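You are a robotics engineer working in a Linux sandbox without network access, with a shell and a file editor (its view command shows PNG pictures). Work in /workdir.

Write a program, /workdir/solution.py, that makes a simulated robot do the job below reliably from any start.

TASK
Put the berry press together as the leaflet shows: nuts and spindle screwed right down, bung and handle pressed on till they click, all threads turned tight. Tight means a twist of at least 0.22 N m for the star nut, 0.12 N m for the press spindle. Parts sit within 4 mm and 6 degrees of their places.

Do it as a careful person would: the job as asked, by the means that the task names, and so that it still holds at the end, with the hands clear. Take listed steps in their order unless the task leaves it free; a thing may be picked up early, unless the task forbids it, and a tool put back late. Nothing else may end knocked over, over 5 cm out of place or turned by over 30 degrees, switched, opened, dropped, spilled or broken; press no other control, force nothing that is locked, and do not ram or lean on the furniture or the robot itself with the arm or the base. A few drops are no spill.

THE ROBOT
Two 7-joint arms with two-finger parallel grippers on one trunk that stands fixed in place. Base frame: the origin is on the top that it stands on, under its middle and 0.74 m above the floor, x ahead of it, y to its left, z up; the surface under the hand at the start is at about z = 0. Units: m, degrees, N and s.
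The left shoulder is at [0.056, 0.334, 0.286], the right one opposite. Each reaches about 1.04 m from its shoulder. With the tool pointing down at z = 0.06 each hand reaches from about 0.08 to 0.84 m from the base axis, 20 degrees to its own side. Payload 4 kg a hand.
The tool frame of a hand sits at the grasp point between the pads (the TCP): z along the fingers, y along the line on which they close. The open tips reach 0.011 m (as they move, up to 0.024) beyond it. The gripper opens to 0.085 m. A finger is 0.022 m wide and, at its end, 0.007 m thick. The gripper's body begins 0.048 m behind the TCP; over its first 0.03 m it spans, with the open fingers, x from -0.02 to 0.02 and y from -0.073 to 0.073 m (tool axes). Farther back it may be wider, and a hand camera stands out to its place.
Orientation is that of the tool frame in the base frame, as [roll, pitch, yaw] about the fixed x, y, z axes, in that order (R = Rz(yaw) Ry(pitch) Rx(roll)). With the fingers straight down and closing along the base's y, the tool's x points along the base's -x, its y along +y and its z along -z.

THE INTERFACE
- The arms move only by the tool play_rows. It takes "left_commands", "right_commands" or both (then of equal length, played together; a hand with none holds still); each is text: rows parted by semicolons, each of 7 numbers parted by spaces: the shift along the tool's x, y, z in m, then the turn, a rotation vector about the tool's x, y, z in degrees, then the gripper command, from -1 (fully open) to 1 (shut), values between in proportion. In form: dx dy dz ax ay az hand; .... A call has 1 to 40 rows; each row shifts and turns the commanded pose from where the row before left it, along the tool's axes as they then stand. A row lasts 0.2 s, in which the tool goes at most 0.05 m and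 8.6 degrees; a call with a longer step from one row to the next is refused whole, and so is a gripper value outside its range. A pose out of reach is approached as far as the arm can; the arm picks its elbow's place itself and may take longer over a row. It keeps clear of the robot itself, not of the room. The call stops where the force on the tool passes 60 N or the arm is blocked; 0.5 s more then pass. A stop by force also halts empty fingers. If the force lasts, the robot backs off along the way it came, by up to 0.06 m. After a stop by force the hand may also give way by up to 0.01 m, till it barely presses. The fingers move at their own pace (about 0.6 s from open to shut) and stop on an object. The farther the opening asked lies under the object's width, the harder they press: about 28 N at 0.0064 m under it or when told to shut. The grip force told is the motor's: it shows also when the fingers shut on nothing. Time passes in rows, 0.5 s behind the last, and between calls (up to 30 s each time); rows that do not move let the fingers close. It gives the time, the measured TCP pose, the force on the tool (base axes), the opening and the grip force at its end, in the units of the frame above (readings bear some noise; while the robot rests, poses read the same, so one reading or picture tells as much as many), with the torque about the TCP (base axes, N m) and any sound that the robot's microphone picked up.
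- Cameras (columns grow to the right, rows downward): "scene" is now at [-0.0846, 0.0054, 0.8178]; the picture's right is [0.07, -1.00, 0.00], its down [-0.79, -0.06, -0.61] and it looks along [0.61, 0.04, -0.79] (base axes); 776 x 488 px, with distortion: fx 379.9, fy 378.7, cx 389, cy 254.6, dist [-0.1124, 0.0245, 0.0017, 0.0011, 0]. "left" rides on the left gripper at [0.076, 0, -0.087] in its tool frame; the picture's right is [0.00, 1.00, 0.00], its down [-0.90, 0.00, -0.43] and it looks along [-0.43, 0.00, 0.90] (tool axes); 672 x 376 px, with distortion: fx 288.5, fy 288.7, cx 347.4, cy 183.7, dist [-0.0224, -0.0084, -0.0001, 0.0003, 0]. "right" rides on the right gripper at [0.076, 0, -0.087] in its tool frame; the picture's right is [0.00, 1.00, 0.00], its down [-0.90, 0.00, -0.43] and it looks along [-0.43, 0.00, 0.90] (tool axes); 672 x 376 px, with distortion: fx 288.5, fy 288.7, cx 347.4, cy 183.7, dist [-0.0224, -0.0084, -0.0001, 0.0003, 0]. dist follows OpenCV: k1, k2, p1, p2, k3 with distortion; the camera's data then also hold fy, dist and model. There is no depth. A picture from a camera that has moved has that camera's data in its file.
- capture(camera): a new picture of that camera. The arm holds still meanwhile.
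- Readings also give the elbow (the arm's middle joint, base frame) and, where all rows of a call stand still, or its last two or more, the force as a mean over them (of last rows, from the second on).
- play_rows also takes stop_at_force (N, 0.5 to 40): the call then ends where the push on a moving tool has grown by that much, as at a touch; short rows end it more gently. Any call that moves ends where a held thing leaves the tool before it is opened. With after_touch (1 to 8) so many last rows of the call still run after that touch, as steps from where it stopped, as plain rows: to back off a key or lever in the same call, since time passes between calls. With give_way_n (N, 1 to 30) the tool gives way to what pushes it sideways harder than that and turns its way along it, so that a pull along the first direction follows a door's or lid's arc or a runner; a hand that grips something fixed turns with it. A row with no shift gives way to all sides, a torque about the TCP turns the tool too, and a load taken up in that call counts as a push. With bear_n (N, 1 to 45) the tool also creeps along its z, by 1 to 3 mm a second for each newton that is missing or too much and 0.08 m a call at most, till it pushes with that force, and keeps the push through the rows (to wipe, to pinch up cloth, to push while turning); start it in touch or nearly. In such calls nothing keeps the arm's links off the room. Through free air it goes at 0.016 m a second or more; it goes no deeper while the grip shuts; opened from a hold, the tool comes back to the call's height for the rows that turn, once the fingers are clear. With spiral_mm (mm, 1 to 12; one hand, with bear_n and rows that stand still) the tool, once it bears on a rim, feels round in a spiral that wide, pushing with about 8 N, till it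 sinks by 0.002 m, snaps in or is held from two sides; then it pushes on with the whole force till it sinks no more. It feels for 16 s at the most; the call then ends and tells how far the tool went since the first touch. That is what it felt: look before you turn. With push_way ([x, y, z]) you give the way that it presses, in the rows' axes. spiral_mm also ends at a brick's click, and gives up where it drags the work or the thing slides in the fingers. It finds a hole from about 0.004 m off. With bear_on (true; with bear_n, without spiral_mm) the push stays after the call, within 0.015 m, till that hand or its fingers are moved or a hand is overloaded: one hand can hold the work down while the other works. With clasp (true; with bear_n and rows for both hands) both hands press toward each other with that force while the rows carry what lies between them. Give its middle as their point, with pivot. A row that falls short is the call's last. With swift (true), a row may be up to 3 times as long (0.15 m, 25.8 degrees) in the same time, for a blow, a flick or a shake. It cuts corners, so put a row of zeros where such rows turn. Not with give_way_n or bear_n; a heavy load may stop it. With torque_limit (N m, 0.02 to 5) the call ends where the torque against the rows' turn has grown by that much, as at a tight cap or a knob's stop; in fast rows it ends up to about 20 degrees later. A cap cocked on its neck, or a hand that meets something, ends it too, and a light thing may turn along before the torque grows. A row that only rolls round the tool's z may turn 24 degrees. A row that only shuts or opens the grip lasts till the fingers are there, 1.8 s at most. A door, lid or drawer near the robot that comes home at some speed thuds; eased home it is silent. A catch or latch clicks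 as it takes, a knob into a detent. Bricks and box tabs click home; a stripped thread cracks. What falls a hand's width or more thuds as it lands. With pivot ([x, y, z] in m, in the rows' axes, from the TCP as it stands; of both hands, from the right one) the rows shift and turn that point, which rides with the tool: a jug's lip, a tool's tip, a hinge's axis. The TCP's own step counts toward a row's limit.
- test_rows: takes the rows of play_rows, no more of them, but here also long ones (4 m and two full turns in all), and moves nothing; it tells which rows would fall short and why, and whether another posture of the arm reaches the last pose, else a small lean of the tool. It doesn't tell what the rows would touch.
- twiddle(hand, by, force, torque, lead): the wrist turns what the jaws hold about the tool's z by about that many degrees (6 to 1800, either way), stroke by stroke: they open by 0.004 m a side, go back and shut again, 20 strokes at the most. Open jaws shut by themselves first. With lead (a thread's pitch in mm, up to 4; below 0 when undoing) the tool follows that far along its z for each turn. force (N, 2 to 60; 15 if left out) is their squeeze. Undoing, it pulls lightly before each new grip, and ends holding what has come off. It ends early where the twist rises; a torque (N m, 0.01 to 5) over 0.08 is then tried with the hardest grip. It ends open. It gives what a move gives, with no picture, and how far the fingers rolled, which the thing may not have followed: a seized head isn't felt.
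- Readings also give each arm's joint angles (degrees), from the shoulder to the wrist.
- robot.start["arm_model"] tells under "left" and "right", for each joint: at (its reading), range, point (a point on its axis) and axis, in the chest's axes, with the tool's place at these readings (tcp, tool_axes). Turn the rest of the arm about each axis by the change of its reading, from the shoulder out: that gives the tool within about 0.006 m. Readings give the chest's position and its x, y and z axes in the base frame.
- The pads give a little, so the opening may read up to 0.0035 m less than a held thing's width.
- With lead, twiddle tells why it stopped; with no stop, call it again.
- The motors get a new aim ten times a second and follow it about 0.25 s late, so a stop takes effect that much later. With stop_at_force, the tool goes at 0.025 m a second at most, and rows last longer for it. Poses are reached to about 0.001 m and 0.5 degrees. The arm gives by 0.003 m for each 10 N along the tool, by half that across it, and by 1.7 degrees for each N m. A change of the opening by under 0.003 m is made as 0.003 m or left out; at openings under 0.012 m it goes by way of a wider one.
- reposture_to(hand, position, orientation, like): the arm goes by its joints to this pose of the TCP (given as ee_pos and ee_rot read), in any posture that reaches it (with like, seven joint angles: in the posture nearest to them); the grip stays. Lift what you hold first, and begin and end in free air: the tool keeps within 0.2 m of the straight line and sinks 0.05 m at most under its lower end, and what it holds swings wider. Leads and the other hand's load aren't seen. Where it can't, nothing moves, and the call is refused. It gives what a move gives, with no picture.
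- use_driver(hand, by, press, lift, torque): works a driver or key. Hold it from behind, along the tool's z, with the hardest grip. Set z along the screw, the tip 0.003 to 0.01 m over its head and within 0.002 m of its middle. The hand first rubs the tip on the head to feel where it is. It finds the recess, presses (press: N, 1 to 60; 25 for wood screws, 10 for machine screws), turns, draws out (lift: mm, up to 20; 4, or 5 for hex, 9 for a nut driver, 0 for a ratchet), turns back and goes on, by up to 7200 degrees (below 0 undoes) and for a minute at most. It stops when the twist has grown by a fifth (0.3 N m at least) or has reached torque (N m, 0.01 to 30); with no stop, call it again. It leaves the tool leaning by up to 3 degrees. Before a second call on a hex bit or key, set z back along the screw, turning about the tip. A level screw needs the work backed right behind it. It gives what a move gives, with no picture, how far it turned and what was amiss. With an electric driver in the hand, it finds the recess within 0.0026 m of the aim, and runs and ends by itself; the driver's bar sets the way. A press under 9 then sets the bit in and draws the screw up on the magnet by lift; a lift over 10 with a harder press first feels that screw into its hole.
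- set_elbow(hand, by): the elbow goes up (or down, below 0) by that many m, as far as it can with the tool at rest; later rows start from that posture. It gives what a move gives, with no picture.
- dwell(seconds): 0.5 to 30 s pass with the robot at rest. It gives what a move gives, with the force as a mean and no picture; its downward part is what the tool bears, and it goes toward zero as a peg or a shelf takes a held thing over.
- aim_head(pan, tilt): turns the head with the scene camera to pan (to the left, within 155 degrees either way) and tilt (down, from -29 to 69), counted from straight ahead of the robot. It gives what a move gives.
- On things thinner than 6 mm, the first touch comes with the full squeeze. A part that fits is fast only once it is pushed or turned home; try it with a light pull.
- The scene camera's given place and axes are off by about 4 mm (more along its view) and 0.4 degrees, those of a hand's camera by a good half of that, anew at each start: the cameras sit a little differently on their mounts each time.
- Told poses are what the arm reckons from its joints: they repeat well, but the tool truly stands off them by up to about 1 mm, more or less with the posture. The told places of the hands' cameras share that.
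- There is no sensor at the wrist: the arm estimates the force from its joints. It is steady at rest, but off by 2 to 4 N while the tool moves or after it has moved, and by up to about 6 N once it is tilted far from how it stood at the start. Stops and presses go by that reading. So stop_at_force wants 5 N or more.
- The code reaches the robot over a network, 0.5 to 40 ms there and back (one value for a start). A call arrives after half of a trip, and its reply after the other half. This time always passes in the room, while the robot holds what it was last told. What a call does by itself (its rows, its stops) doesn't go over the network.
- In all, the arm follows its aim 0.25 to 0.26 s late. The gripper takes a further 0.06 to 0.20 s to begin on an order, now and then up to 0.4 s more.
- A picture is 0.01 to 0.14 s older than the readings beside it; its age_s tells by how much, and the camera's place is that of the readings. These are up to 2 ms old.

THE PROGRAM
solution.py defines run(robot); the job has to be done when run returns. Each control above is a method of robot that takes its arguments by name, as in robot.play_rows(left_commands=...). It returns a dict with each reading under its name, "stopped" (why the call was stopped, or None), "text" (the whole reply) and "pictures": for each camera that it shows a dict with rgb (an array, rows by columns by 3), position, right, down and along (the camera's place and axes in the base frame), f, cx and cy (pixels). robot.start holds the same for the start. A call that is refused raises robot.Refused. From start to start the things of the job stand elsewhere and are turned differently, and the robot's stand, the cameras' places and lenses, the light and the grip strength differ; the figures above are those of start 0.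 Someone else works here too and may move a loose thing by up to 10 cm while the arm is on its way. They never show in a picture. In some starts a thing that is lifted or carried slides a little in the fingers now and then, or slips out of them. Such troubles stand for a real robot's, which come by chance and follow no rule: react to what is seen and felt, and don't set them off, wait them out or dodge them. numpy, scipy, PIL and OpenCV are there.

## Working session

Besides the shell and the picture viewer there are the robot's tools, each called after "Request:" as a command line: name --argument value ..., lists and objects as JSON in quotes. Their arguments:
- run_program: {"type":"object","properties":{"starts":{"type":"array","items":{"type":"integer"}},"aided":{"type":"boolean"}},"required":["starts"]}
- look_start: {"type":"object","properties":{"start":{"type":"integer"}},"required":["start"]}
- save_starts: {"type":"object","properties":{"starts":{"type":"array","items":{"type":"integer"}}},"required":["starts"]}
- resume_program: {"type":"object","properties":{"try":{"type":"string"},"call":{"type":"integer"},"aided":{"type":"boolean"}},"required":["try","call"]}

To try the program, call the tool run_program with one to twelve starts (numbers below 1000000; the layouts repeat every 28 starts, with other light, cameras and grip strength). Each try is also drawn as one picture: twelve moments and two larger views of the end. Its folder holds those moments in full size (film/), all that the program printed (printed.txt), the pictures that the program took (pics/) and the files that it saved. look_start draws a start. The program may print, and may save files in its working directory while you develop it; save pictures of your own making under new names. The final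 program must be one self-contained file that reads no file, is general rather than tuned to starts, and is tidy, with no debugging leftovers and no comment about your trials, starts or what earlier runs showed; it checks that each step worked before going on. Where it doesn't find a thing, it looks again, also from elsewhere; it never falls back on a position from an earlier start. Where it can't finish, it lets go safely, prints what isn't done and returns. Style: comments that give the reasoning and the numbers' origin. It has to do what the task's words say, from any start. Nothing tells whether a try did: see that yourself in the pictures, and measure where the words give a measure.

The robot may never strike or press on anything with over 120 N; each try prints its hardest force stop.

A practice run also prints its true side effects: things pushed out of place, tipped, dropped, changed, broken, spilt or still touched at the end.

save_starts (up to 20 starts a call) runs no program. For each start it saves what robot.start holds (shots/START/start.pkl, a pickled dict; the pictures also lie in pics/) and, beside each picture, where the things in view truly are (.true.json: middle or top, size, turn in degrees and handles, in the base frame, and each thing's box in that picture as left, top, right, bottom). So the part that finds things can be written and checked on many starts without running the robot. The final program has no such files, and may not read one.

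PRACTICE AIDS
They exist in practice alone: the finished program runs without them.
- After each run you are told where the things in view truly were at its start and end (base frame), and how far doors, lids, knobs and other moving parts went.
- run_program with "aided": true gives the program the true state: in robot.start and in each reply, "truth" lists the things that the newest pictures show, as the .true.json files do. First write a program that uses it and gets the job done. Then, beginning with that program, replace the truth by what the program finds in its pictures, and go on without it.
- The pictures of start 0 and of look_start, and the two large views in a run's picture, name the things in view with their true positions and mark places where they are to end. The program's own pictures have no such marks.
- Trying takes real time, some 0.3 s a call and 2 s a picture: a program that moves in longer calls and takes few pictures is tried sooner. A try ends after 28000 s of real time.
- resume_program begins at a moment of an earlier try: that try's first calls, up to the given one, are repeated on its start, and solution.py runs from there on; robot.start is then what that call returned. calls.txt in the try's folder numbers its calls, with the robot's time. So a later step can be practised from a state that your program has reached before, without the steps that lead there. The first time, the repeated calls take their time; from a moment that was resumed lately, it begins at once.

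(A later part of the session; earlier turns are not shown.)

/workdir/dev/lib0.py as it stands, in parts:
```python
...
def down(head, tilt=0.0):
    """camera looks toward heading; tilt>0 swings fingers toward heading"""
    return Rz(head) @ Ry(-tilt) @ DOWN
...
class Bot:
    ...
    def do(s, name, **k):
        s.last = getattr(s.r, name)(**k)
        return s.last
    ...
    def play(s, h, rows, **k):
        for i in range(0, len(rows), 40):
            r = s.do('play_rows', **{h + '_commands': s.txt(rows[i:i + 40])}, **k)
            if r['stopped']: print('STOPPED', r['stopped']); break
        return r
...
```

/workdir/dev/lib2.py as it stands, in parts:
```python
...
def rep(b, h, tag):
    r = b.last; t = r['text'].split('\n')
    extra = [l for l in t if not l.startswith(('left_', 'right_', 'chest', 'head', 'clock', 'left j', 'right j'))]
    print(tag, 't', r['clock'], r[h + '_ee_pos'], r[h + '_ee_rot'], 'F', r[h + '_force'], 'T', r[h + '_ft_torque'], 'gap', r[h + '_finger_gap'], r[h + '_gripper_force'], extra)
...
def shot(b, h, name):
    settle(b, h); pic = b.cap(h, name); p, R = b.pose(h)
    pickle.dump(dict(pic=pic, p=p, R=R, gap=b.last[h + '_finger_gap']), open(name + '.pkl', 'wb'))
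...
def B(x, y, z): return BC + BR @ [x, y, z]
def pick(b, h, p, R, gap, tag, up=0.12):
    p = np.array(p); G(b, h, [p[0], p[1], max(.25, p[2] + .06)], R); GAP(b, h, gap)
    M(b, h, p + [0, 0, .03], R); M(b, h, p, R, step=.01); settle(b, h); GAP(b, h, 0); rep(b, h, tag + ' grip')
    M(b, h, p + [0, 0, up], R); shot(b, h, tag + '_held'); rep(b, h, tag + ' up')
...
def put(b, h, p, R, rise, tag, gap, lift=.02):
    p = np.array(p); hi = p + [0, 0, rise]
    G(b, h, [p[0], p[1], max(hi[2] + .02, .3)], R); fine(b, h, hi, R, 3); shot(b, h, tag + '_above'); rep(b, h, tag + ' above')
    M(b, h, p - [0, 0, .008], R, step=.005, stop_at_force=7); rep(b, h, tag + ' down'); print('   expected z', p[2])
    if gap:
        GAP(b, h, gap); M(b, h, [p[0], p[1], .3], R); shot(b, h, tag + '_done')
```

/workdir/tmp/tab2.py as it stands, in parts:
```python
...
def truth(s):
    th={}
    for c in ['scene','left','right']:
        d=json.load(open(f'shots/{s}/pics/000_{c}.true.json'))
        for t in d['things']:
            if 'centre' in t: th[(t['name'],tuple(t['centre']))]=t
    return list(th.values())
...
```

```bash
cd /workdir; ls; ls dev tmp runs; cat dev/lib0.py dev/lib1.py dev/lib2.py
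```

```text
dev
pics
runs
shots
solution.py
start0
tmp
dev:
cam.py
e1.py
e2.py
e3.py
e4.py
e5.py
e6.py
e7.py
g0.py
lib0.py
lib1.py
lib2.py

runs:
003_start0
004_start0
005_start0
006_start0
007_start0
007_start21
007_start23
008_start0
009_start0
010_start0
011_start0
012_start0

tmp:
a.png
b.png
ba.py
c.png
c2.py
c3.py
corr0_L.npy
corr0_R.npy
fing.py
fing2.py
fing3.py
fing4.py
m0.png
m12.png
m16.png
m20.png
m24.png
m4.png
m8.png
meas.py
meas2.py
mont.py
tab.py
tab2.py
tab3.py
import numpy as np, cv2, pickle, math
from scipy.spatial.transform import Rotation as Rot

def rpy2R(r): return Rot.from_euler('xyz', r, degrees=True).as_matrix()
def R2rpy(R): return [float(v) for v in Rot.from_matrix(R).as_euler('xyz', degrees=True)]
def Rz(a): return Rot.from_euler('z', a, degrees=True).as_matrix()
def Ry(a): return Rot.from_euler('y', a, degrees=True).as_matrix()
def Rx(a): return Rot.from_euler('x', a, degrees=True).as_matrix()
DOWN = np.diag([-1., 1., -1.])
def down(head, tilt=0.0):
    """camera looks toward heading; tilt>0 swings fingers toward heading"""
    return Rz(head) @ Ry(-tilt) @ DOWN
CAM = np.array([0.076, 0, -0.087])

class Bot:
    def __init__(s, robot):
        s.r = robot; s.last = robot.start; s.grip = {'left': -1., 'right': -1.}; s.n = 0
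    def pose(s, h):
        return np.array(s.last[h + '_ee_pos'], float), rpy2R(s.last[h + '_ee_rot'])
    def do(s, name, **k):
        s.last = getattr(s.r, name)(**k)
        return s.last
    def rows(s, h, path, step=0.045, ang=8.0):
        p0, R0 = s.pose(h); out = []
        for p1, R1 in path:
            p1 = np.asarray(p1, float)
            rv = Rot.from_matrix(R0.T @ R1).as_rotvec()
            n = max(1, math.ceil(np.linalg.norm(p1 - p0) / step), math.ceil(np.degrees(np.linalg.norm(rv)) / ang))
            R = R0
            for i in range(n):
                d = R.T @ (p1 - p0) / n
                out.append([*d, *np.degrees(rv / n), s.grip[h]])
                R = R @ Rot.from_rotvec(rv / n).as_matrix()
            p0, R0 = p1, R1
        return out
    @staticmethod
    def txt(rows): return '; '.join(' '.join('%.5f' % v for v in r) for r in rows)
    def play(s, h, rows, **k):
        for i in range(0, len(rows), 40):
            r = s.do('play_rows', **{h + '_commands': s.txt(rows[i:i + 40])}, **k)
            if r['stopped']: print('STOPPED', r['stopped']); break
        return r
    def move(s, h, p, R=None, step=0.045, ang=8.0, **k):
        if R is None: R = s.pose(h)[1]
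        r = s.play(h, s.rows(h, [(p, R)], step, ang), **k)
        q, Q = s.pose(h)
        print('move', h, np.round(p, 4), 'err mm', np.round((q - p) * 1000, 1), 'deg %.2f' % np.degrees(Rot.from_matrix(Q.T @ R).magnitude()), 'F', r[h + '_force'], 'J', r[h + '_joint angles'], 't', r['clock'])
        return r
    def gap(s, h, g):
        s.grip[h] = float(np.clip(1 - 2 * g / 0.085, -1, 1))
        r = s.play(h, [[0] * 6 + [s.grip[h]]])
        print('gap', h, g, r[h + '_finger_gap'], r[h + '_gripper_force'])
        return r
    def cap(s, c, name=None):
        r = s.r.capture(camera=c)
        pic = r['pictures'][c]
        if name:
            cv2.imwrite(name + '.png', pic['rgb'][:, :, ::-1])
            pickle.dump(dict(pic=pic, r={k: v for k, v in r.items() if k != 'pictures'}), open(name + '.pkl', 'wb'))
        return pic
    def camto(s, h, c, R):
        return s.move(h, np.array(c) - R @ CAM, R)

def rotm(axis, deg):
    return Rot.from_rotvec(np.multiply.outer(np.radians(deg), axis)).as_matrix()
X, Y, Z = np.eye(3)
class Arm:
    def __init__(s, start, h):
        m = start['arm_model'][h]; s.h = h
        s.at = np.array(m['at']); s.lim = np.array(m['range']); c = np.array(start['chest position'])
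        s.pt = np.array(m['point']) + c; s.ax = np.array(m['axis']); s.ax /= np.linalg.norm(s.ax, axis=1)[:, None]
        s.tcp = np.array(m['tcp']) + c; s.tool = Rot.from_matrix(np.array(m['tool_axes']).T).as_matrix()
        J, R = s.fk(np.zeros((1, 7))); J = J[0]
        s.S = np.array([*J[0, :2], J[1, 2]]); s.a = J[3, 2] - J[1, 2]; s.b = J[5, 2] - J[3, 2]; s.c = J[7, 2] - J[5, 2]; s.R0 = R[0]
        s.sg = np.array([-1, 1, 1, 1, 1, 1, 1.]) if h == 'left' else np.array([1, 1, -1, 1, -1, 1, -1.])
    def fk(s, q):
        n = len(q); R = np.tile(np.eye(3), (n, 1, 1)); t = np.zeros((n, 3)); J = []
        for i in range(7):
            J.append(R @ s.pt[i] + t)
            Q = rotm(s.ax[i], q[:, i] - s.at[i])
            R2 = R @ Q; t = J[-1] - R2 @ s.pt[i]; R = R2
        J.append(R @ s.tcp + t)
        return np.stack(J, 1), R @ s.tool
    def ik(s, p, R, psi, flip):
        W = p - s.c * R[:, :, 2]; d = W - s.S; L = np.linalg.norm(d, axis=1); d = d / L[:, None]
        q4 = np.degrees(np.arccos(np.clip((L ** 2 - s.a ** 2 - s.b ** 2) / (2 * s.a * s.b), -1, 1)))
        al = (s.a ** 2 - s.b ** 2 + L ** 2) / (2 * L); r = np.sqrt(np.maximum(s.a ** 2 - al ** 2, 1e-8))
        up = Z - d * d[:, 2:]; up /= np.linalg.norm(up, axis=1)[:, None]; side = np.cross(d, up) * s.sg[0]
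        ps = np.radians(psi)[:, None]
        E = al[:, None] * d + r[:, None] * (np.cos(ps) * up + np.sin(ps) * side)
        u = E / np.linalg.norm(E, axis=1)[:, None]
        t1 = np.degrees(np.arctan2(u[:, 1], u[:, 0])); q2 = np.degrees(np.arccos(u[:, 2]))
        A = rotm(Z, t1) @ rotm(Y, q2); f = np.einsum('nji,nj->ni', A, W - s.S - E)
        t3 = np.degrees(np.arctan2(f[:, 1], f[:, 0])); A = A @ rotm(Z, t3) @ rotm(Y, q4)
        B = A.transpose(0, 2, 1) @ R @ s.R0.T
        q6 = np.degrees(np.arccos(np.clip(B[:, 2, 2], -1, 1))) * flip
        t5 = np.degrees(np.arctan2(B[:, 1, 2] * flip, B[:, 0, 2] * flip)); t7 = np.degrees(np.arctan2(B[:, 2, 1] * flip, -B[:, 2, 0] * flip))
        return np.stack([t1, q2, t3, q4, t5, q6, t7], 1) * s.sg
    def best(s, p, R, q0):
        psi = np.tile(np.arange(-30, 91, 7.5), 2); flip = np.repeat([1, -1], len(psi) // 2); n = len(psi)
        q = s.ik(np.tile(p, (n, 1)), np.tile(R, (n, 1, 1)), psi, flip)
        mg = np.minimum(q - s.lim[:, 0], s.lim[:, 1] - q).min(1)
        cost = np.abs(psi - 20) + 0.1 * np.abs(q - q0).sum(1) + 5 * np.maximum(0, 20 - mg) + 1e4 * (mg < 3)
        i = cost.argmin()
        return q[i], mg[i]

def goto(b, h, p, R):
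    if not hasattr(b, 'arms'): b.arms = {k: Arm(b.r.start, k) for k in ('left', 'right')}
    q, mg = b.arms[h].best(np.array(p), R, np.array(b.last[h + '_joint angles']))
    t0 = b.last['clock']
    try: r = b.do('reposture_to', hand=h, position=[float(v) for v in p], orientation=R2rpy(R), like=[float(v) for v in q])
    except b.r.Refused as e:
        builtins.print('REFUSED', h, np.round(p, 3), np.round(q), mg, e); return None
    pp, Q = b.pose(h)
    print('goto', h, np.round(p, 3), 'err', np.round((pp - p) * 1000, 1), '%.2f' % np.degrees(Rot.from_matrix(Q.T @ R).magnitude()), 'dq', np.round(np.array(r[h + '_joint angles']) - q), 'dt %.1f' % (r['clock'] - t0), r['stopped'] or '')
    return r
def view(b, h, name, tgt, d, head, tilt=0, off=0.02, lin=False):
    R = down(head, tilt); look = R @ np.array([-0.43, 0, 0.9]); dn = R @ np.array([-0.9, 0, -0.43])
    p = np.array(tgt) - look * d + dn * off - R @ CAM
    if (b.move(h, p, R) if lin else goto(b, h, p, R)): return b.cap(h, name)
import builtins
def quiet(f, *a, **k):
    global print
    print = lambda *a, **k: None
    try: return f(*a, **k)
    finally: print = builtins.print
def rep(b, h, tag):
    r = b.last; t = r['text'].split('\n')
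    extra = [l for l in t if not l.startswith(('left_', 'right_', 'chest', 'head', 'clock', 'left j', 'right j'))]
    print(tag, 't', r['clock'], r[h + '_ee_pos'], r[h + '_ee_rot'], 'F', r[h + '_force'], 'T', r[h + '_ft_torque'], 'gap', r[h + '_finger_gap'], r[h + '_gripper_force'], extra)
def frame(z, x):
    z = np.array(z, float); z /= np.linalg.norm(z); x = np.array(x, float); x = x - z * (x @ z); x /= np.linalg.norm(x)
    return np.c_[x, np.cross(z, x), z]
def G(b, h, p, R):
    if not quiet(goto, b, h, p, R): print('REFUSED', h, p)
def M(b, h, p, R=None, **k):
    quiet(b.move, h, np.array(p), R, **k)
def GAP(b, h, g): quiet(b.gap, h, g)
def settle(b, h): b.play(h, [[0] * 6 + [b.grip[h]]] * 3)
def shot(b, h, name):
    settle(b, h); pic = b.cap(h, name); p, R = b.pose(h)
    pickle.dump(dict(pic=pic, p=p, R=R, gap=b.last[h + '_finger_gap']), open(name + '.pkl', 'wb'))
BC = np.array([.4434, .0313, 0]); BR = Rz(96.9)
def B(x, y, z): return BC + BR @ [x, y, z]
def pick(b, h, p, R, gap, tag, up=0.12):
    p = np.array(p); G(b, h, [p[0], p[1], max(.25, p[2] + .06)], R); GAP(b, h, gap)
    M(b, h, p + [0, 0, .03], R); M(b, h, p, R, step=.01); settle(b, h); GAP(b, h, 0); rep(b, h, tag + ' grip')
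    M(b, h, p + [0, 0, up], R); shot(b, h, tag + '_held'); rep(b, h, tag + ' up')
def G(b, h, p, R):
    if not quiet(goto, b, h, p, R): raise Exception('refused %s %s' % (h, p))
def find_handover(b, gL, gRs, at):
    """gL: (R,p) of the left tool in the part frame; gRs: the same for the right tool."""
    best = None; rng = np.random.default_rng(0)
    for Rp in Rot.random(1500, rng).as_matrix():
        RL = Rp @ gL[0]
        if RL[2, 2] > -0.2 or RL[1, 2] > -0.2: continue
        qL, mL = b.arms['left'].best(at + Rp @ gL[1], RL, np.array(b.last['left_joint angles']))
        for g in gRs:
            RR = Rp @ g[0]
            if RR[2, 2] > -0.2 or RR[1, 2] < 0.2: continue
            qR, mR = b.arms['right'].best(at + Rp @ g[1], RR, np.array(b.last['right_joint angles']))
            mR = min(mR, b.arms['right'].best(at + Rp @ g[1] - RR[:, 2] * .13, RR, qR)[1])
            c = np.abs(qL - b.last['left_joint angles']).max() + np.abs(qR - b.last['right_joint angles']).max() + 20 * max(0, 20 - min(mL, mR))
            if best is None or c < best[0]: best = (c, Rp, g, mL, mR)
    print('handover', best[0], best[1][:, 2].round(2), best[3:]); return best[1], best[2]
def handover(b, gL, gRs, gapR, gapL, tag):
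    at = np.array([.56, .03, .26]); Rp, g = find_handover(b, gL, gRs, at)
    RL, pL, RR, pR = Rp @ gL[0], at + Rp @ gL[1], Rp @ g[0], at + Rp @ g[1]; a = -RR[:, 2]
    G(b, 'left', pL, RL)
    G(b, 'right', pR + a * .12, RR); GAP(b, 'right', gapR); M(b, 'right', pR + a * .04, RR); shot(b, 'right', tag + 'ho0'); rep(b, 'right', 'pre')
    M(b, 'right', pR, RR, step=.01); shot(b, 'right', tag + 'ho1'); rep(b, 'right', 'at'); print(pR)
    GAP(b, 'right', 0); rep(b, 'right', 'shut'); rep(b, 'left', 'shut')
    GAP(b, 'left', gapL); M(b, 'left', pL - RL[:, 2] * .1, RL); shot(b, 'right', tag + 'ho2'); rep(b, 'right', 'free')
    G(b, 'left', [.5, .35, .3], down(60))
def fine(b, h, p, R, n=2):
    for k in range(n):
        b.play(h, b.rows(h, [(np.array(p), R)]) + [[0] * 6 + [b.grip[h]]] * 2)
        e = (b.pose(h)[0] - p) * 1000
        if np.abs(e).max() < .35: break
    print('  fine', k, e.round(1))
def put(b, h, p, R, rise, tag, gap, lift=.02):
    p = np.array(p); hi = p + [0, 0, rise]
    G(b, h, [p[0], p[1], max(hi[2] + .02, .3)], R); fine(b, h, hi, R, 3); shot(b, h, tag + '_above'); rep(b, h, tag + ' above')
    M(b, h, p - [0, 0, .008], R, step=.005, stop_at_force=7); rep(b, h, tag + ' down'); print('   expected z', p[2])
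    if gap:
        GAP(b, h, gap); M(b, h, [p[0], p[1], .3], R); shot(b, h, tag + '_done')
```

```bash
cd /workdir; cat dev/e7.py; cat runs/012_start0/printed.txt; cat dev/g0.py
```

```text
def run(robot):
    b = Bot(robot); h = 'right'
    R = down(-83)
    pick(b, h, [.6428, -.1772, .009 + .036], R, .04, 'plate', .22)
    put(b, h, B(0, 0, .02 + .036), R, .035, 'plate', .04)
    R = down(-83); d = BR @ [0, -.047, 0]
    pick(b, h, np.array([.6814, -.3358, .009 + .085 - .028 + .024]) + d, R, .035, 'basket', .22)
    put(b, h, B(0, 0, .024 + .081) + d, R, .04, 'basket', .03)
    pick(b, h, [.4296, -.2508, .009 + .09], R, .045, 'ram', .2)
    put(b, h, B(0, 0, .05 + .09), R, .075, 'ram', .04)
    G(b, h, [.45, -.3, .3], R)
    h = 'left'; R = down(97)
    pick(b, h, [.4361, .2305, .009 + .128], R, .04, 'sl1', .2)
    put(b, h, B(.085, 0, .016 + .128), R, .17, 'sl1', .035)
plate grip t 67.8 [0.6426, -0.1774, 0.0456] [179.9, -0.1, 96.9] F [0.6, 0.2, 0.4] T [0.08, -0.14, 0.06] gap 0.022 27.7 []
plate up t 71.1 [0.6426, -0.1772, 0.2645] [179.8, 0.3, 97.0] F [-0.5, 0.4, -1.4] T [0.09, -0.43, 0.13] gap 0.022 28.0 []
  fine 2 [0.2 0.5 1.5]
plate above t 78.7 [0.4435, 0.0318, 0.0926] [-180.0, -1.0, 97.0] F [-2.3, -6.4, 11.0] T [1.61, -0.2, 0.28] gap 0.022 28.0 []
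plate down t 79.7 [0.4428, 0.0322, 0.092] [179.6, -1.5, 97.4] F [-0.1, -1.7, 2.2] T [0.44, -0.18, 0.14] gap 0.022 27.7 ["stopped in row 3 (right hand): the force on the tool changed by as much as was asked; the commanded pose now lies on the row's line, as far along as the tool got"]
   expected z 0.055999999999999994
basket grip t 92.7 [0.7282, -0.331, 0.0894] [179.9, -0.2, 96.9] F [1.0, 0.7, 0.8] T [-0.25, -0.06, 0.21] gap 0.0104 27.6 []
basket up t 96.0 [0.7283, -0.33, 0.284] [179.8, 0.2, 97.0] F [-1.3, 1.4, -2.4] T [-0.22, -0.43, 0.02] gap 0.0104 27.6 []
  fine 2 [-0.3  0.2 -0.5]
basket above t 104.3 [0.4898, 0.0371, 0.1448] [-179.8, -0.1, 96.9] F [-0.4, -0.5, -2.8] T [0.1, -0.35, -0.09] gap 0.01 27.3 []
basket down t 106.8 [0.4903, 0.0377, 0.1085] [180.0, -0.1, 96.9] F [-0.8, -0.4, -1.1] T [0.01, -0.54, 0.14] gap 0.0104 27.8 ["stopped in row 10 (right hand): the force on the tool changed by as much as was asked; the commanded pose now lies on the row's line, as far along as the tool got"]
   expected z 0.10500000000000001
ram grip t 119.9 [0.4295, -0.2516, 0.0989] [179.9, -0.1, 97.0] F [-0.9, -0.5, -0.7] T [-0.13, -0.36, -0.17] gap 0.0236 27.7 []
ram up t 122.5 [0.4296, -0.2495, 0.2992] [-179.9, 0.4, 97.1] F [-0.1, 1.4, -0.5] T [-0.18, -0.12, 0.04] gap 0.0236 28.0 []
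  fine 0 [ 0.1 -0.1  0.3]
ram above t 128.2 [0.4436, 0.0314, 0.2154] [179.9, 0.4, 97.3] F [-0.6, -1.3, 0.2] T [0.19, -0.34, 0.06] gap 0.0236 27.9 []
ram down t 132.2 [0.4439, 0.0309, 0.1422] [180.0, 0.1, 97.0] F [0.6, 0.1, -0.2] T [0.1, -0.06, 0.04] gap 0.0236 28.5 ["stopped in row 17 (right hand): the force on the tool changed by as much as was asked; the commanded pose now lies on the row's line, as far along as the tool got"]
   expected z 0.14
sl1 grip t 148.5 [0.4363, 0.2308, 0.1369] [-179.9, -0.2, -83.0] F [-1.4, -0.8, 0.8] T [0.17, -0.16, 0.04] gap 0.0188 27.8 []
sl1 up t 151.1 [0.4362, 0.2301, 0.3366] [-179.9, 0.2, -83.0] F [-0.5, 0.6, -0.3] T [-0.11, 0.0, -0.13] gap 0.0188 28.1 []
  fine 2 [-0.9  0.3 -0.4]
sl1 above t 157.4 [0.4323, 0.1159, 0.3136] [-179.5, 0.4, -83.0] F [-0.9, -0.5, -0.4] T [0.13, -0.03, -0.02] gap 0.0188 27.9 []
sl1 down t 165.2 [0.4328, 0.1155, 0.1459] [-179.9, 0.1, -83.0] F [-0.4, -0.1, 1.5] T [0.04, 0.01, -0.03] gap 0.0188 27.7 ["stopped in row 36 (left hand): the force on the tool changed by as much as was asked; the commanded pose now lies on the row's line, as far along as the tool got"]
   expected z 0.14400000000000002
import math
import cv2
import numpy as np
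from scipy.spatial.transform import Rotation

MM = 0.001
X, Y, Z = np.eye(3)
def unit(v):
    v = np.asarray(v, float)
    return v / np.maximum(np.linalg.norm(v, axis=-1, keepdims=True), 1e-12)
def turn(axis, degrees):
    return Rotation.from_rotvec(np.multiply.outer(np.radians(degrees), axis)).as_matrix()
def pose(R=np.eye(3), p=(0, 0, 0)):
    R, p = np.asarray(R, float), np.asarray(p, float)
    T = np.zeros(np.broadcast_shapes(R.shape[:-2], p.shape[:-1]) + (4, 4))
    T[..., :3, :3], T[..., :3, 3], T[..., 3, 3] = R, p, 1
    return T
def inverse(T):
    Rt = np.swapaxes(T[..., :3, :3], -1, -2)
    return pose(Rt, -(Rt @ T[..., :3, 3:])[..., 0])
def apply(T, P):
    return np.asarray(P) @ np.swapaxes(T[..., :3, :3], -1, -2) + T[..., None, :3, 3]
def twist(v):
    return pose(Rotation.from_rotvec(v[3:]).as_matrix(), v[:3])

class Solid:
    def __init__(self, z0, z1, r=None, bore=0, outline=None, at=(0, 0, 0), along_x=False, r1=None, rims=(0, 1), sides=True):
        self.z0, self.z1, self.bore, self.rims, self.sides = z0 * MM, z1 * MM, bore * MM, rims, sides
        self.T = pose(turn(Y, 90) if along_x else np.eye(3), np.array(at) * MM)
        self.round = outline is None
        if self.round:
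            self.r0, self.r1 = r * MM, (r if r1 is None else r1) * MM
        else:
            self.outline = np.array(outline, float) * MM
            d = unit(np.roll(self.outline, -1, 0) - self.outline)
            self.normals = np.c_[d[:, 1], -d[:, 0]]
            self.offsets = (self.normals[:, None] * self.outline).sum(2).max(1)
    def distance(self, P):
        P = (P - self.T[:3, 3]) @ self.T[:3, :3]
        z = P[..., 2]; rho = np.hypot(P[..., 0], P[..., 1])
        if self.round:
            side = rho - self.r0 - (self.r1 - self.r0) * np.clip((z - self.z0) / (self.z1 - self.z0), 0, 1)
        else:
            side = (P[..., :2] @ self.normals.T - self.offsets).max(-1)
        if self.bore: side = np.maximum(side, self.bore - rho)
        end = np.maximum(self.z0 - z, z - self.z1)
        return np.where((side > 0) & (end > 0), np.hypot(side, end), np.maximum(side, end))
    def edges(self, eye, step):
        out = []
        def line(a, b):
            n = max(1, round(np.linalg.norm(b - a) / step - 1e-3))
            out.append((a + np.outer((np.arange(n) + .5) / n, b - a), np.tile(unit(b - a), (n, 1))))
        def circle(r, z):
            a = np.linspace(0, 2 * np.pi, max(12, round(2 * np.pi * r / step)), endpoint=False)
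            out.append((np.c_[r * np.cos(a), r * np.sin(a), z + 0 * a], np.c_[-np.sin(a), np.cos(a), 0 * a]))
        for k in self.rims:
            z = (self.z0, self.z1)[k]
            if self.round: circle((self.r0, self.r1)[k], z)
            else:
                for a, b in zip(self.outline, np.roll(self.outline, -1, 0)): line(np.r_[a, z], np.r_[b, z])
            if self.bore: circle(self.bore, z)
        e = (eye - self.T[:3, 3]) @ self.T[:3, :3]
        if self.sides and self.round and math.hypot(*e[:2]) > 1.2 * self.r0:
            for s in (-1, 1):
                a = math.atan2(e[1], e[0]) + s * math.acos(self.r0 / math.hypot(*e[:2]))
                u = np.array([math.cos(a), math.sin(a), 0])
                line(u * self.r0 + self.z0 * Z, u * self.r1 + self.z1 * Z)
        elif self.sides and not self.round:
            facing = ((e[:2] - self.outline) * self.normals).sum(1) > 0
            for a in self.outline[facing != np.roll(facing, 1)]: line(np.r_[a, self.z0], np.r_[a, self.z1])
        if not out: return np.zeros((0, 3)), np.zeros((0, 3))
        P, D = (np.concatenate(v) for v in zip(*out))
        return apply(self.T, P), D @ self.T[:3, :3].T
class Shape:
    def __init__(self, solids, step=2): self.solids = solids; self.step = step * MM
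    def distance(self, P): return np.min([s.distance(P) for s in self.solids], 0)
    def alledges(self, eye): return [np.concatenate(v) for v in zip(*[s.edges(eye, self.step) for s in self.solids])]
    def visible(self, eye, P):
        t = np.r_[0, np.geomspace(1, 130, 36)] * MM
        return self.distance(P[:, None] + unit(eye - P)[:, None] * t[:, None]).min(1) > -0.15 * MM

CAMR = Rotation.from_matrix([[0, -.9028, -.4301], [1, 0, 0], [0, -.4301, .9028]]).as_matrix()
CAMT = pose(CAMR, [.0757, 0, -.0867])
class View:
    def __init__(self, pic, T=None):
        self.rgb = pic['rgb']; self.K = np.array([[pic['f'], 0, pic['cx']], [0, pic['fy'], pic['cy']], [0, 0, 1.]]); self.dist = np.array(pic['dist'], float)
        self.T = pose(Rotation.from_matrix(np.array([pic['right'], pic['down'], pic['along']]).T).as_matrix(), pic['position']) if T is None else T
        self.tone = cv2.GaussianBlur(255 * (self.rgb.astype(np.float32) / 255) ** 0.7, (0, 0), 0.6)
    def project(self, P):
        c = (P - self.T[:3, 3]) @ self.T[:3, :3]; z = np.maximum(c[..., 2], 1e-3)
        x, y = c[..., 0] / z, c[..., 1] / z
        k1, k2, p1, p2, _ = self.dist; r = np.minimum(x * x + y * y, 2.5); g = 1 + r * (k1 + r * k2)
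        return np.stack([self.K[0, 0] * (x * g + 2 * p1 * x * y + p2 * (r + 2 * x * x)) + self.K[0, 2], self.K[1, 1] * (y * g + p1 * (r + 2 * y * y) + 2 * p2 * x * y) + self.K[1, 2]], -1)
    def sample(self, img, uv):
        m = uv.reshape(len(uv), -1, 2).astype(np.float32)
        return cv2.remap(img, m, None, cv2.INTER_LINEAR, borderMode=cv2.BORDER_REPLICATE).reshape(uv.shape[:-1] + img.shape[2:])
    def profile(self, P, D, reach):
        uv = self.project(P); t = unit(self.project(P + D * 1e-4) - uv); n = np.c_[-t[:, 1], t[:, 0]]
        s = np.arange(-2 * reach - 2, 2 * reach + 3) / 2
        v = self.sample(self.tone, uv[:, None, None] + n[:, None, None] * s[:, None, None] + t[:, None, None] * np.array([-1, 0, 1])[:, None]).mean(2)
        return uv, n, s[1:-1], np.linalg.norm(v[:, 2:] - v[:, :-2], axis=2)
def peaks(s, g, reach):
    c = g[:, 1:-1]; ok = (c >= g[:, :-2]) & (c > g[:, 2:])
    w = np.where(ok, c / (c + 15) * np.exp(-0.5 * (s[1:-1] / (0.6 * reach)) ** 2), 0)
    i = w.argmax(1); k = np.arange(len(g)); a, b, d = g[k, i], g[k, i + 1], g[k, i + 2]
    off = s[i + 1] + 0.25 * (a - d) / np.minimum(a - 2 * b + d, -1e-6) * (w[k, i] > 0)
    return off, np.where(w[k, i] > 0, b * b / (b * b + 100), 0)
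```

View /workdir/start0/pics/000_scene.png

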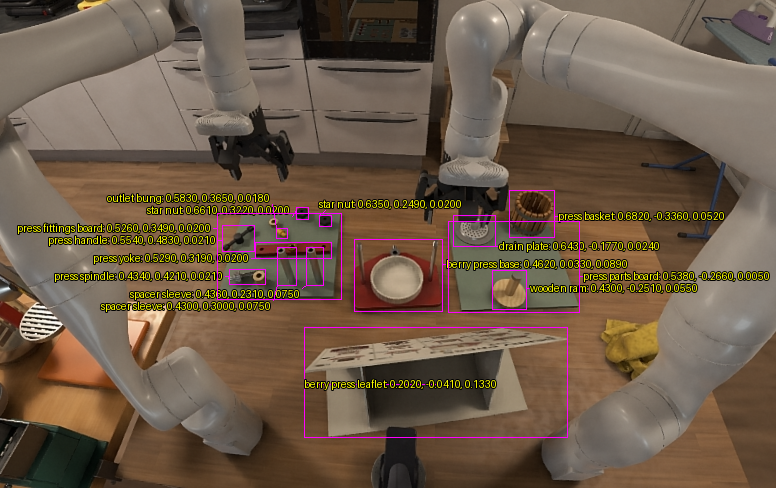

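```bash
cd /workdir; ls runs/012_start0 runs/012_start0/film; cat tmp/mont.py; cat tmp/tab2.py | head -20; cat runs/012_start0/calls.txt | sed -n '36,60p' | cut -c1-160
```

```text
runs/012_start0:
basket_above.pkl
basket_above.png
basket_done.pkl
basket_done.png
basket_held.pkl
basket_held.png
calls.txt
film
film.png
pics
plate_above.pkl
plate_above.png
plate_done.pkl
plate_done.png
plate_held.pkl
plate_held.png
printed.txt
ram_above.pkl
ram_above.png
ram_done.pkl
ram_done.png
ram_held.pkl
ram_held.png
sl1_above.pkl
sl1_above.png
sl1_done.pkl
sl1_done.png
sl1_held.pkl
sl1_held.png
solution.py

runs/012_start0/film:
00_0s.png
01_12s.png
02_32s.png
03_46s.png
04_60s.png
05_71s.png
06_88s.png
07_101s.png
08_114s.png
09_127s.png
10_151s.png
11_169s.png
import cv2,numpy as np,sys
# usage: mont.py dir out cols scale crop(x0,y0,x1,y1 or -) names...
d,out,cols,s,crop=sys.argv[1],sys.argv[2],int(sys.argv[3]),float(sys.argv[4]),sys.argv[5]
ims=[]
for n in sys.argv[6:]:
    flip=n.endswith('!'); n=n.rstrip('!')
    im=cv2.imread(f'{d}/{n}.png')
    if crop!='-':
        x0,y0,x1,y1=map(int,crop.split(',')); im=im[y0:y1,x0:x1]
    if flip: im=im[::-1,::-1]
    im=cv2.resize(im,None,fx=s,fy=s,interpolation=cv2.INTER_CUBIC)
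    cv2.putText(im,n[-28:],(4,14),0,0.5,(0,255,255),1)
    ims.append(im)
H=max(i.shape[0] for i in ims); W=max(i.shape[1] for i in ims)
ims=[cv2.copyMakeBorder(i,0,H-i.shape[0],0,W-i.shape[1],0) for i in ims]
while len(ims)%cols: ims.append(np.zeros_like(ims[0]))
cv2.imwrite(out,np.vstack([np.hstack(ims[i:i+cols]) for i in range(0,len(ims),cols)]))
import json,glob,pickle
import numpy as np
def truth(s):
    th={}
    for c in ['scene','left','right']:
        d=json.load(open(f'shots/{s}/pics/000_{c}.true.json'))
        for t in d['things']:
            if 'centre' in t: th[(t['name'],tuple(t['centre']))]=t
    return list(th.values())
if __name__=='__main__':
  rel={}
  for s in range(28):
    T=truth(s)
    for bn,names in (('press fittings board',['press yoke','spacer sleeve','star nut','press spindle','press handle','outlet bung']),('press parts board',['drain plate','press basket','wooden ram'])):
        b=[t for t in T if t['name']==bn]
        if not b: continue
        b=b[0]; a=np.radians(b['yaw']); R=np.array([[np.cos(a),np.sin(a)],[-np.sin(a),np.cos(a)]])
        rel.setdefault(bn,[]).append((*b['centre'][:2],b['yaw']))
        for t in T:
            if t['name'] in names:
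36 56.0 s capture
37 57.4 s play_rows
38 59.6 s play_rows
39 62.3 s reposture_to
40 63.2 s play_rows
41 64.5 s play_rows
42 65.8 s play_rows
43 66.9 s play_rows
44 67.8 s play_rows
45 70.0 s play_rows
46 71.1 s play_rows
47 71.1 s capture
48 73.4 s reposture_to
49 75.3 s play_rows
50 76.5 s play_rows
51 77.5 s play_rows
52 78.7 s play_rows
53 78.7 s capture
54 79.7 s play_rows
55 80.6 s play_rows
56 82.3 s play_rows
57 83.4 s play_rows
58 83.4 s capture
59 86.9 s reposture_to
60 87.8 s play_rows
```

View /workdir/runs/012_start0/plate_above.png

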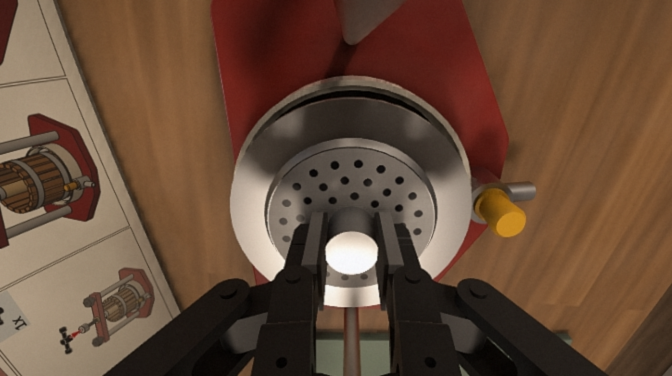

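```bash
cd /workdir; tail -3 runs/012_start0/calls.txt; python3 -c "
import sys; sys.path.insert(0,'tmp')
from tab2 import truth
for t in truth(0): print({k:v for k,v in t.items() if k not in ('box',)})
"; cat dev/e6.py
```

```text
115 167.4 s play_rows
116 168.5 s play_rows
117 168.5 s capture
{'name': 'berry press base', 'centre': [0.462, 0.033, 0.089], 'size': [0.216, 0.181, 0.177], 'yaw': 97.0, 'tilt': 0, 'foot_top_z': [0.0, 0.177]}
{'name': 'drain plate', 'centre': [0.643, -0.177, 0.024], 'size': [0.116, 0.116, 0.03], 'yaw': -88.0, 'tilt': 0, 'foot_top_z': [0.009, 0.039]}
{'name': 'press basket', 'centre': [0.682, -0.336, 0.052], 'size': [0.104, 0.102, 0.085], 'yaw': -51.0, 'tilt': 0, 'foot_top_z': [0.009, 0.094]}
{'name': 'wooden ram', 'centre': [0.43, -0.251, 0.055], 'size': [0.083, 0.083, 0.091], 'yaw': -146.0, 'tilt': 0, 'foot_top_z': [0.009, 0.1]}
{'name': 'press yoke', 'centre': [0.529, 0.319, 0.02], 'size': [0.204, 0.03, 0.022], 'yaw': 97.0, 'tilt': 0, 'foot_top_z': [0.009, 0.031]}
{'name': 'spacer sleeve', 'centre': [0.436, 0.231, 0.075], 'size': [0.019, 0.019, 0.132], 'yaw': 95.0, 'tilt': 0, 'foot_top_z': [0.009, 0.141]}
{'name': 'spacer sleeve', 'centre': [0.43, 0.3, 0.075], 'size': [0.019, 0.019, 0.132], 'yaw': 95.0, 'tilt': 0, 'foot_top_z': [0.009, 0.141]}
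{'name': 'star nut', 'centre': [0.635, 0.249, 0.02], 'size': [0.037, 0.032, 0.022], 'yaw': 95.0, 'tilt': 0, 'foot_top_z': [0.009, 0.031]}
{'name': 'star nut', 'centre': [0.661, 0.322, 0.02], 'size': [0.037, 0.032, 0.022], 'yaw': -131.0, 'tilt': 0, 'foot_top_z': [0.009, 0.031]}
{'name': 'press spindle', 'centre': [0.434, 0.421, 0.021], 'size': [0.03, 0.03, 0.092], 'yaw': -64.0, 'tilt': 82, 'foot_top_z': [0.0, 0.043]}
{'name': 'press handle', 'centre': [0.554, 0.483, 0.021], 'size': [0.104, 0.024, 0.024], 'yaw': -34.0, 'tilt': 0, 'foot_top_z': [0.009, 0.033]}
{'name': 'outlet bung', 'centre': [0.583, 0.365, 0.018], 'size': [0.019, 0.019, 0.036], 'yaw': 51.0, 'tilt': 93, 'foot_top_z': [0.008, 0.029]}
{'name': 'berry press leaflet', 'centre': [0.202, -0.041, 0.133], 'size': [0.42, 0.193, 0.265], 'yaw': 101.0, 'tilt': 0, 'foot_top_z': [0.0, 0.265]}
{'name': 'press fittings board', 'centre': [0.526, 0.349, 0.02], 'size': [0.3, 0.29, 0.039], 'yaw': 95.0, 'tilt': 0, 'foot_top_z': [0.0, 0.039]}
{'name': 'press parts board', 'centre': [0.538, -0.266, 0.005], 'size': [0.3, 0.29, 0.009], 'yaw': 96.0, 'tilt': 0, 'foot_top_z': [0.0, 0.009]}
def run(robot):
    b = Bot(robot)
    G(b, 'right', [0.5, -0.3, 0.3], down(-90))
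    a = np.array([.62, .78, -.05]); a /= np.linalg.norm(a); o = np.array([.5739, .3495, .0183])
    R = frame([0, 0, -1], -a * [1, 1, 0]); c = o + a * .002
    pick(b, 'left', [c[0], c[1], .009 + .0015 + .0245], R, .026, 'bung', .2)
    p0 = np.array([c[0], c[1], .035]); Rp = frame(a, [0, 0, 1])
    gL = (Rp.T @ R, Rp.T @ (p0 - o))
    handover(b, gL, [(frame([0, 0, -1], [0, s, 0]), np.array([0, 0, .0435])) for s in (1, -1)], .026, .03, 'bung')
    R = down(-83); t = B(0, -.077, .041)
    G(b, 'right', t + [0, 0, .22], R); M(b, 'right', t + [0, 0, .0435 + .01], R); shot(b, 'right', 'ins0'); rep(b, 'right', 'above')
    M(b, 'right', t + [0, 0, .0435 - .025], R, step=.002, stop_at_force=6); rep(b, 'right', 'touch'); shot(b, 'right', 'ins1')
    b.play('right', [[0] * 6 + [1]] * 10, bear_n=15); rep(b, 'right', 'bear15')
    b.play('right', [[0] * 6 + [1]] * 10, bear_n=25); rep(b, 'right', 'bear25'); shot(b, 'right', 'ins2')
    GAP(b, 'right', .03); M(b, 'right', t + [0, 0, .22], R)
```

```bash
cd /workdir; cat > dev/e8.py <<'EOF'
def run(robot):
    b = Bot(robot); h = 'left'; b.grip[h] = 1 - 2 * .035 / .085
    R = down(97)
    pick(b, h, [.430, .300, .009 + .128], R, .04, 'sl2', .2)
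    put(b, h, B(-.085, 0, .016 + .128), R, .17, 'sl2', .035)
    pick(b, h, [.529, .319, .009 + .026], R, .05, 'yoke', .25)
    put(b, h, B(0, 0, .148 + .026), R, .04, 'yoke', .045)
    R = down(95)
    pick(b, h, [.635, .249, .009 + .027], R, .05, 'nut1', .25)
    put(b, h, B(.085, 0, .177 + .027), R, .02, 'nut1', 0)
    shot(b, h, 'nut1_touch')
    b.play(h, [[0] * 6 + [1]] * 4, bear_n=5); rep(b, h, 'bear')
    for k in range(6):
        r = b.do('twiddle', hand=h, by=360, force=15, lead=2.0, torque=0.3); rep(b, h, 'tw'); print({k: v for k, v in r.items() if not k.startswith(('left', 'right', 'text', 'chest'))}, r['left_joint angles'])
        shot(b, h, 'nut1_tw%d' % k)
EOF
cat dev/lib0.py dev/lib1.py dev/lib2.py dev/e8.py > solution.py
```

```text
(no output)
```

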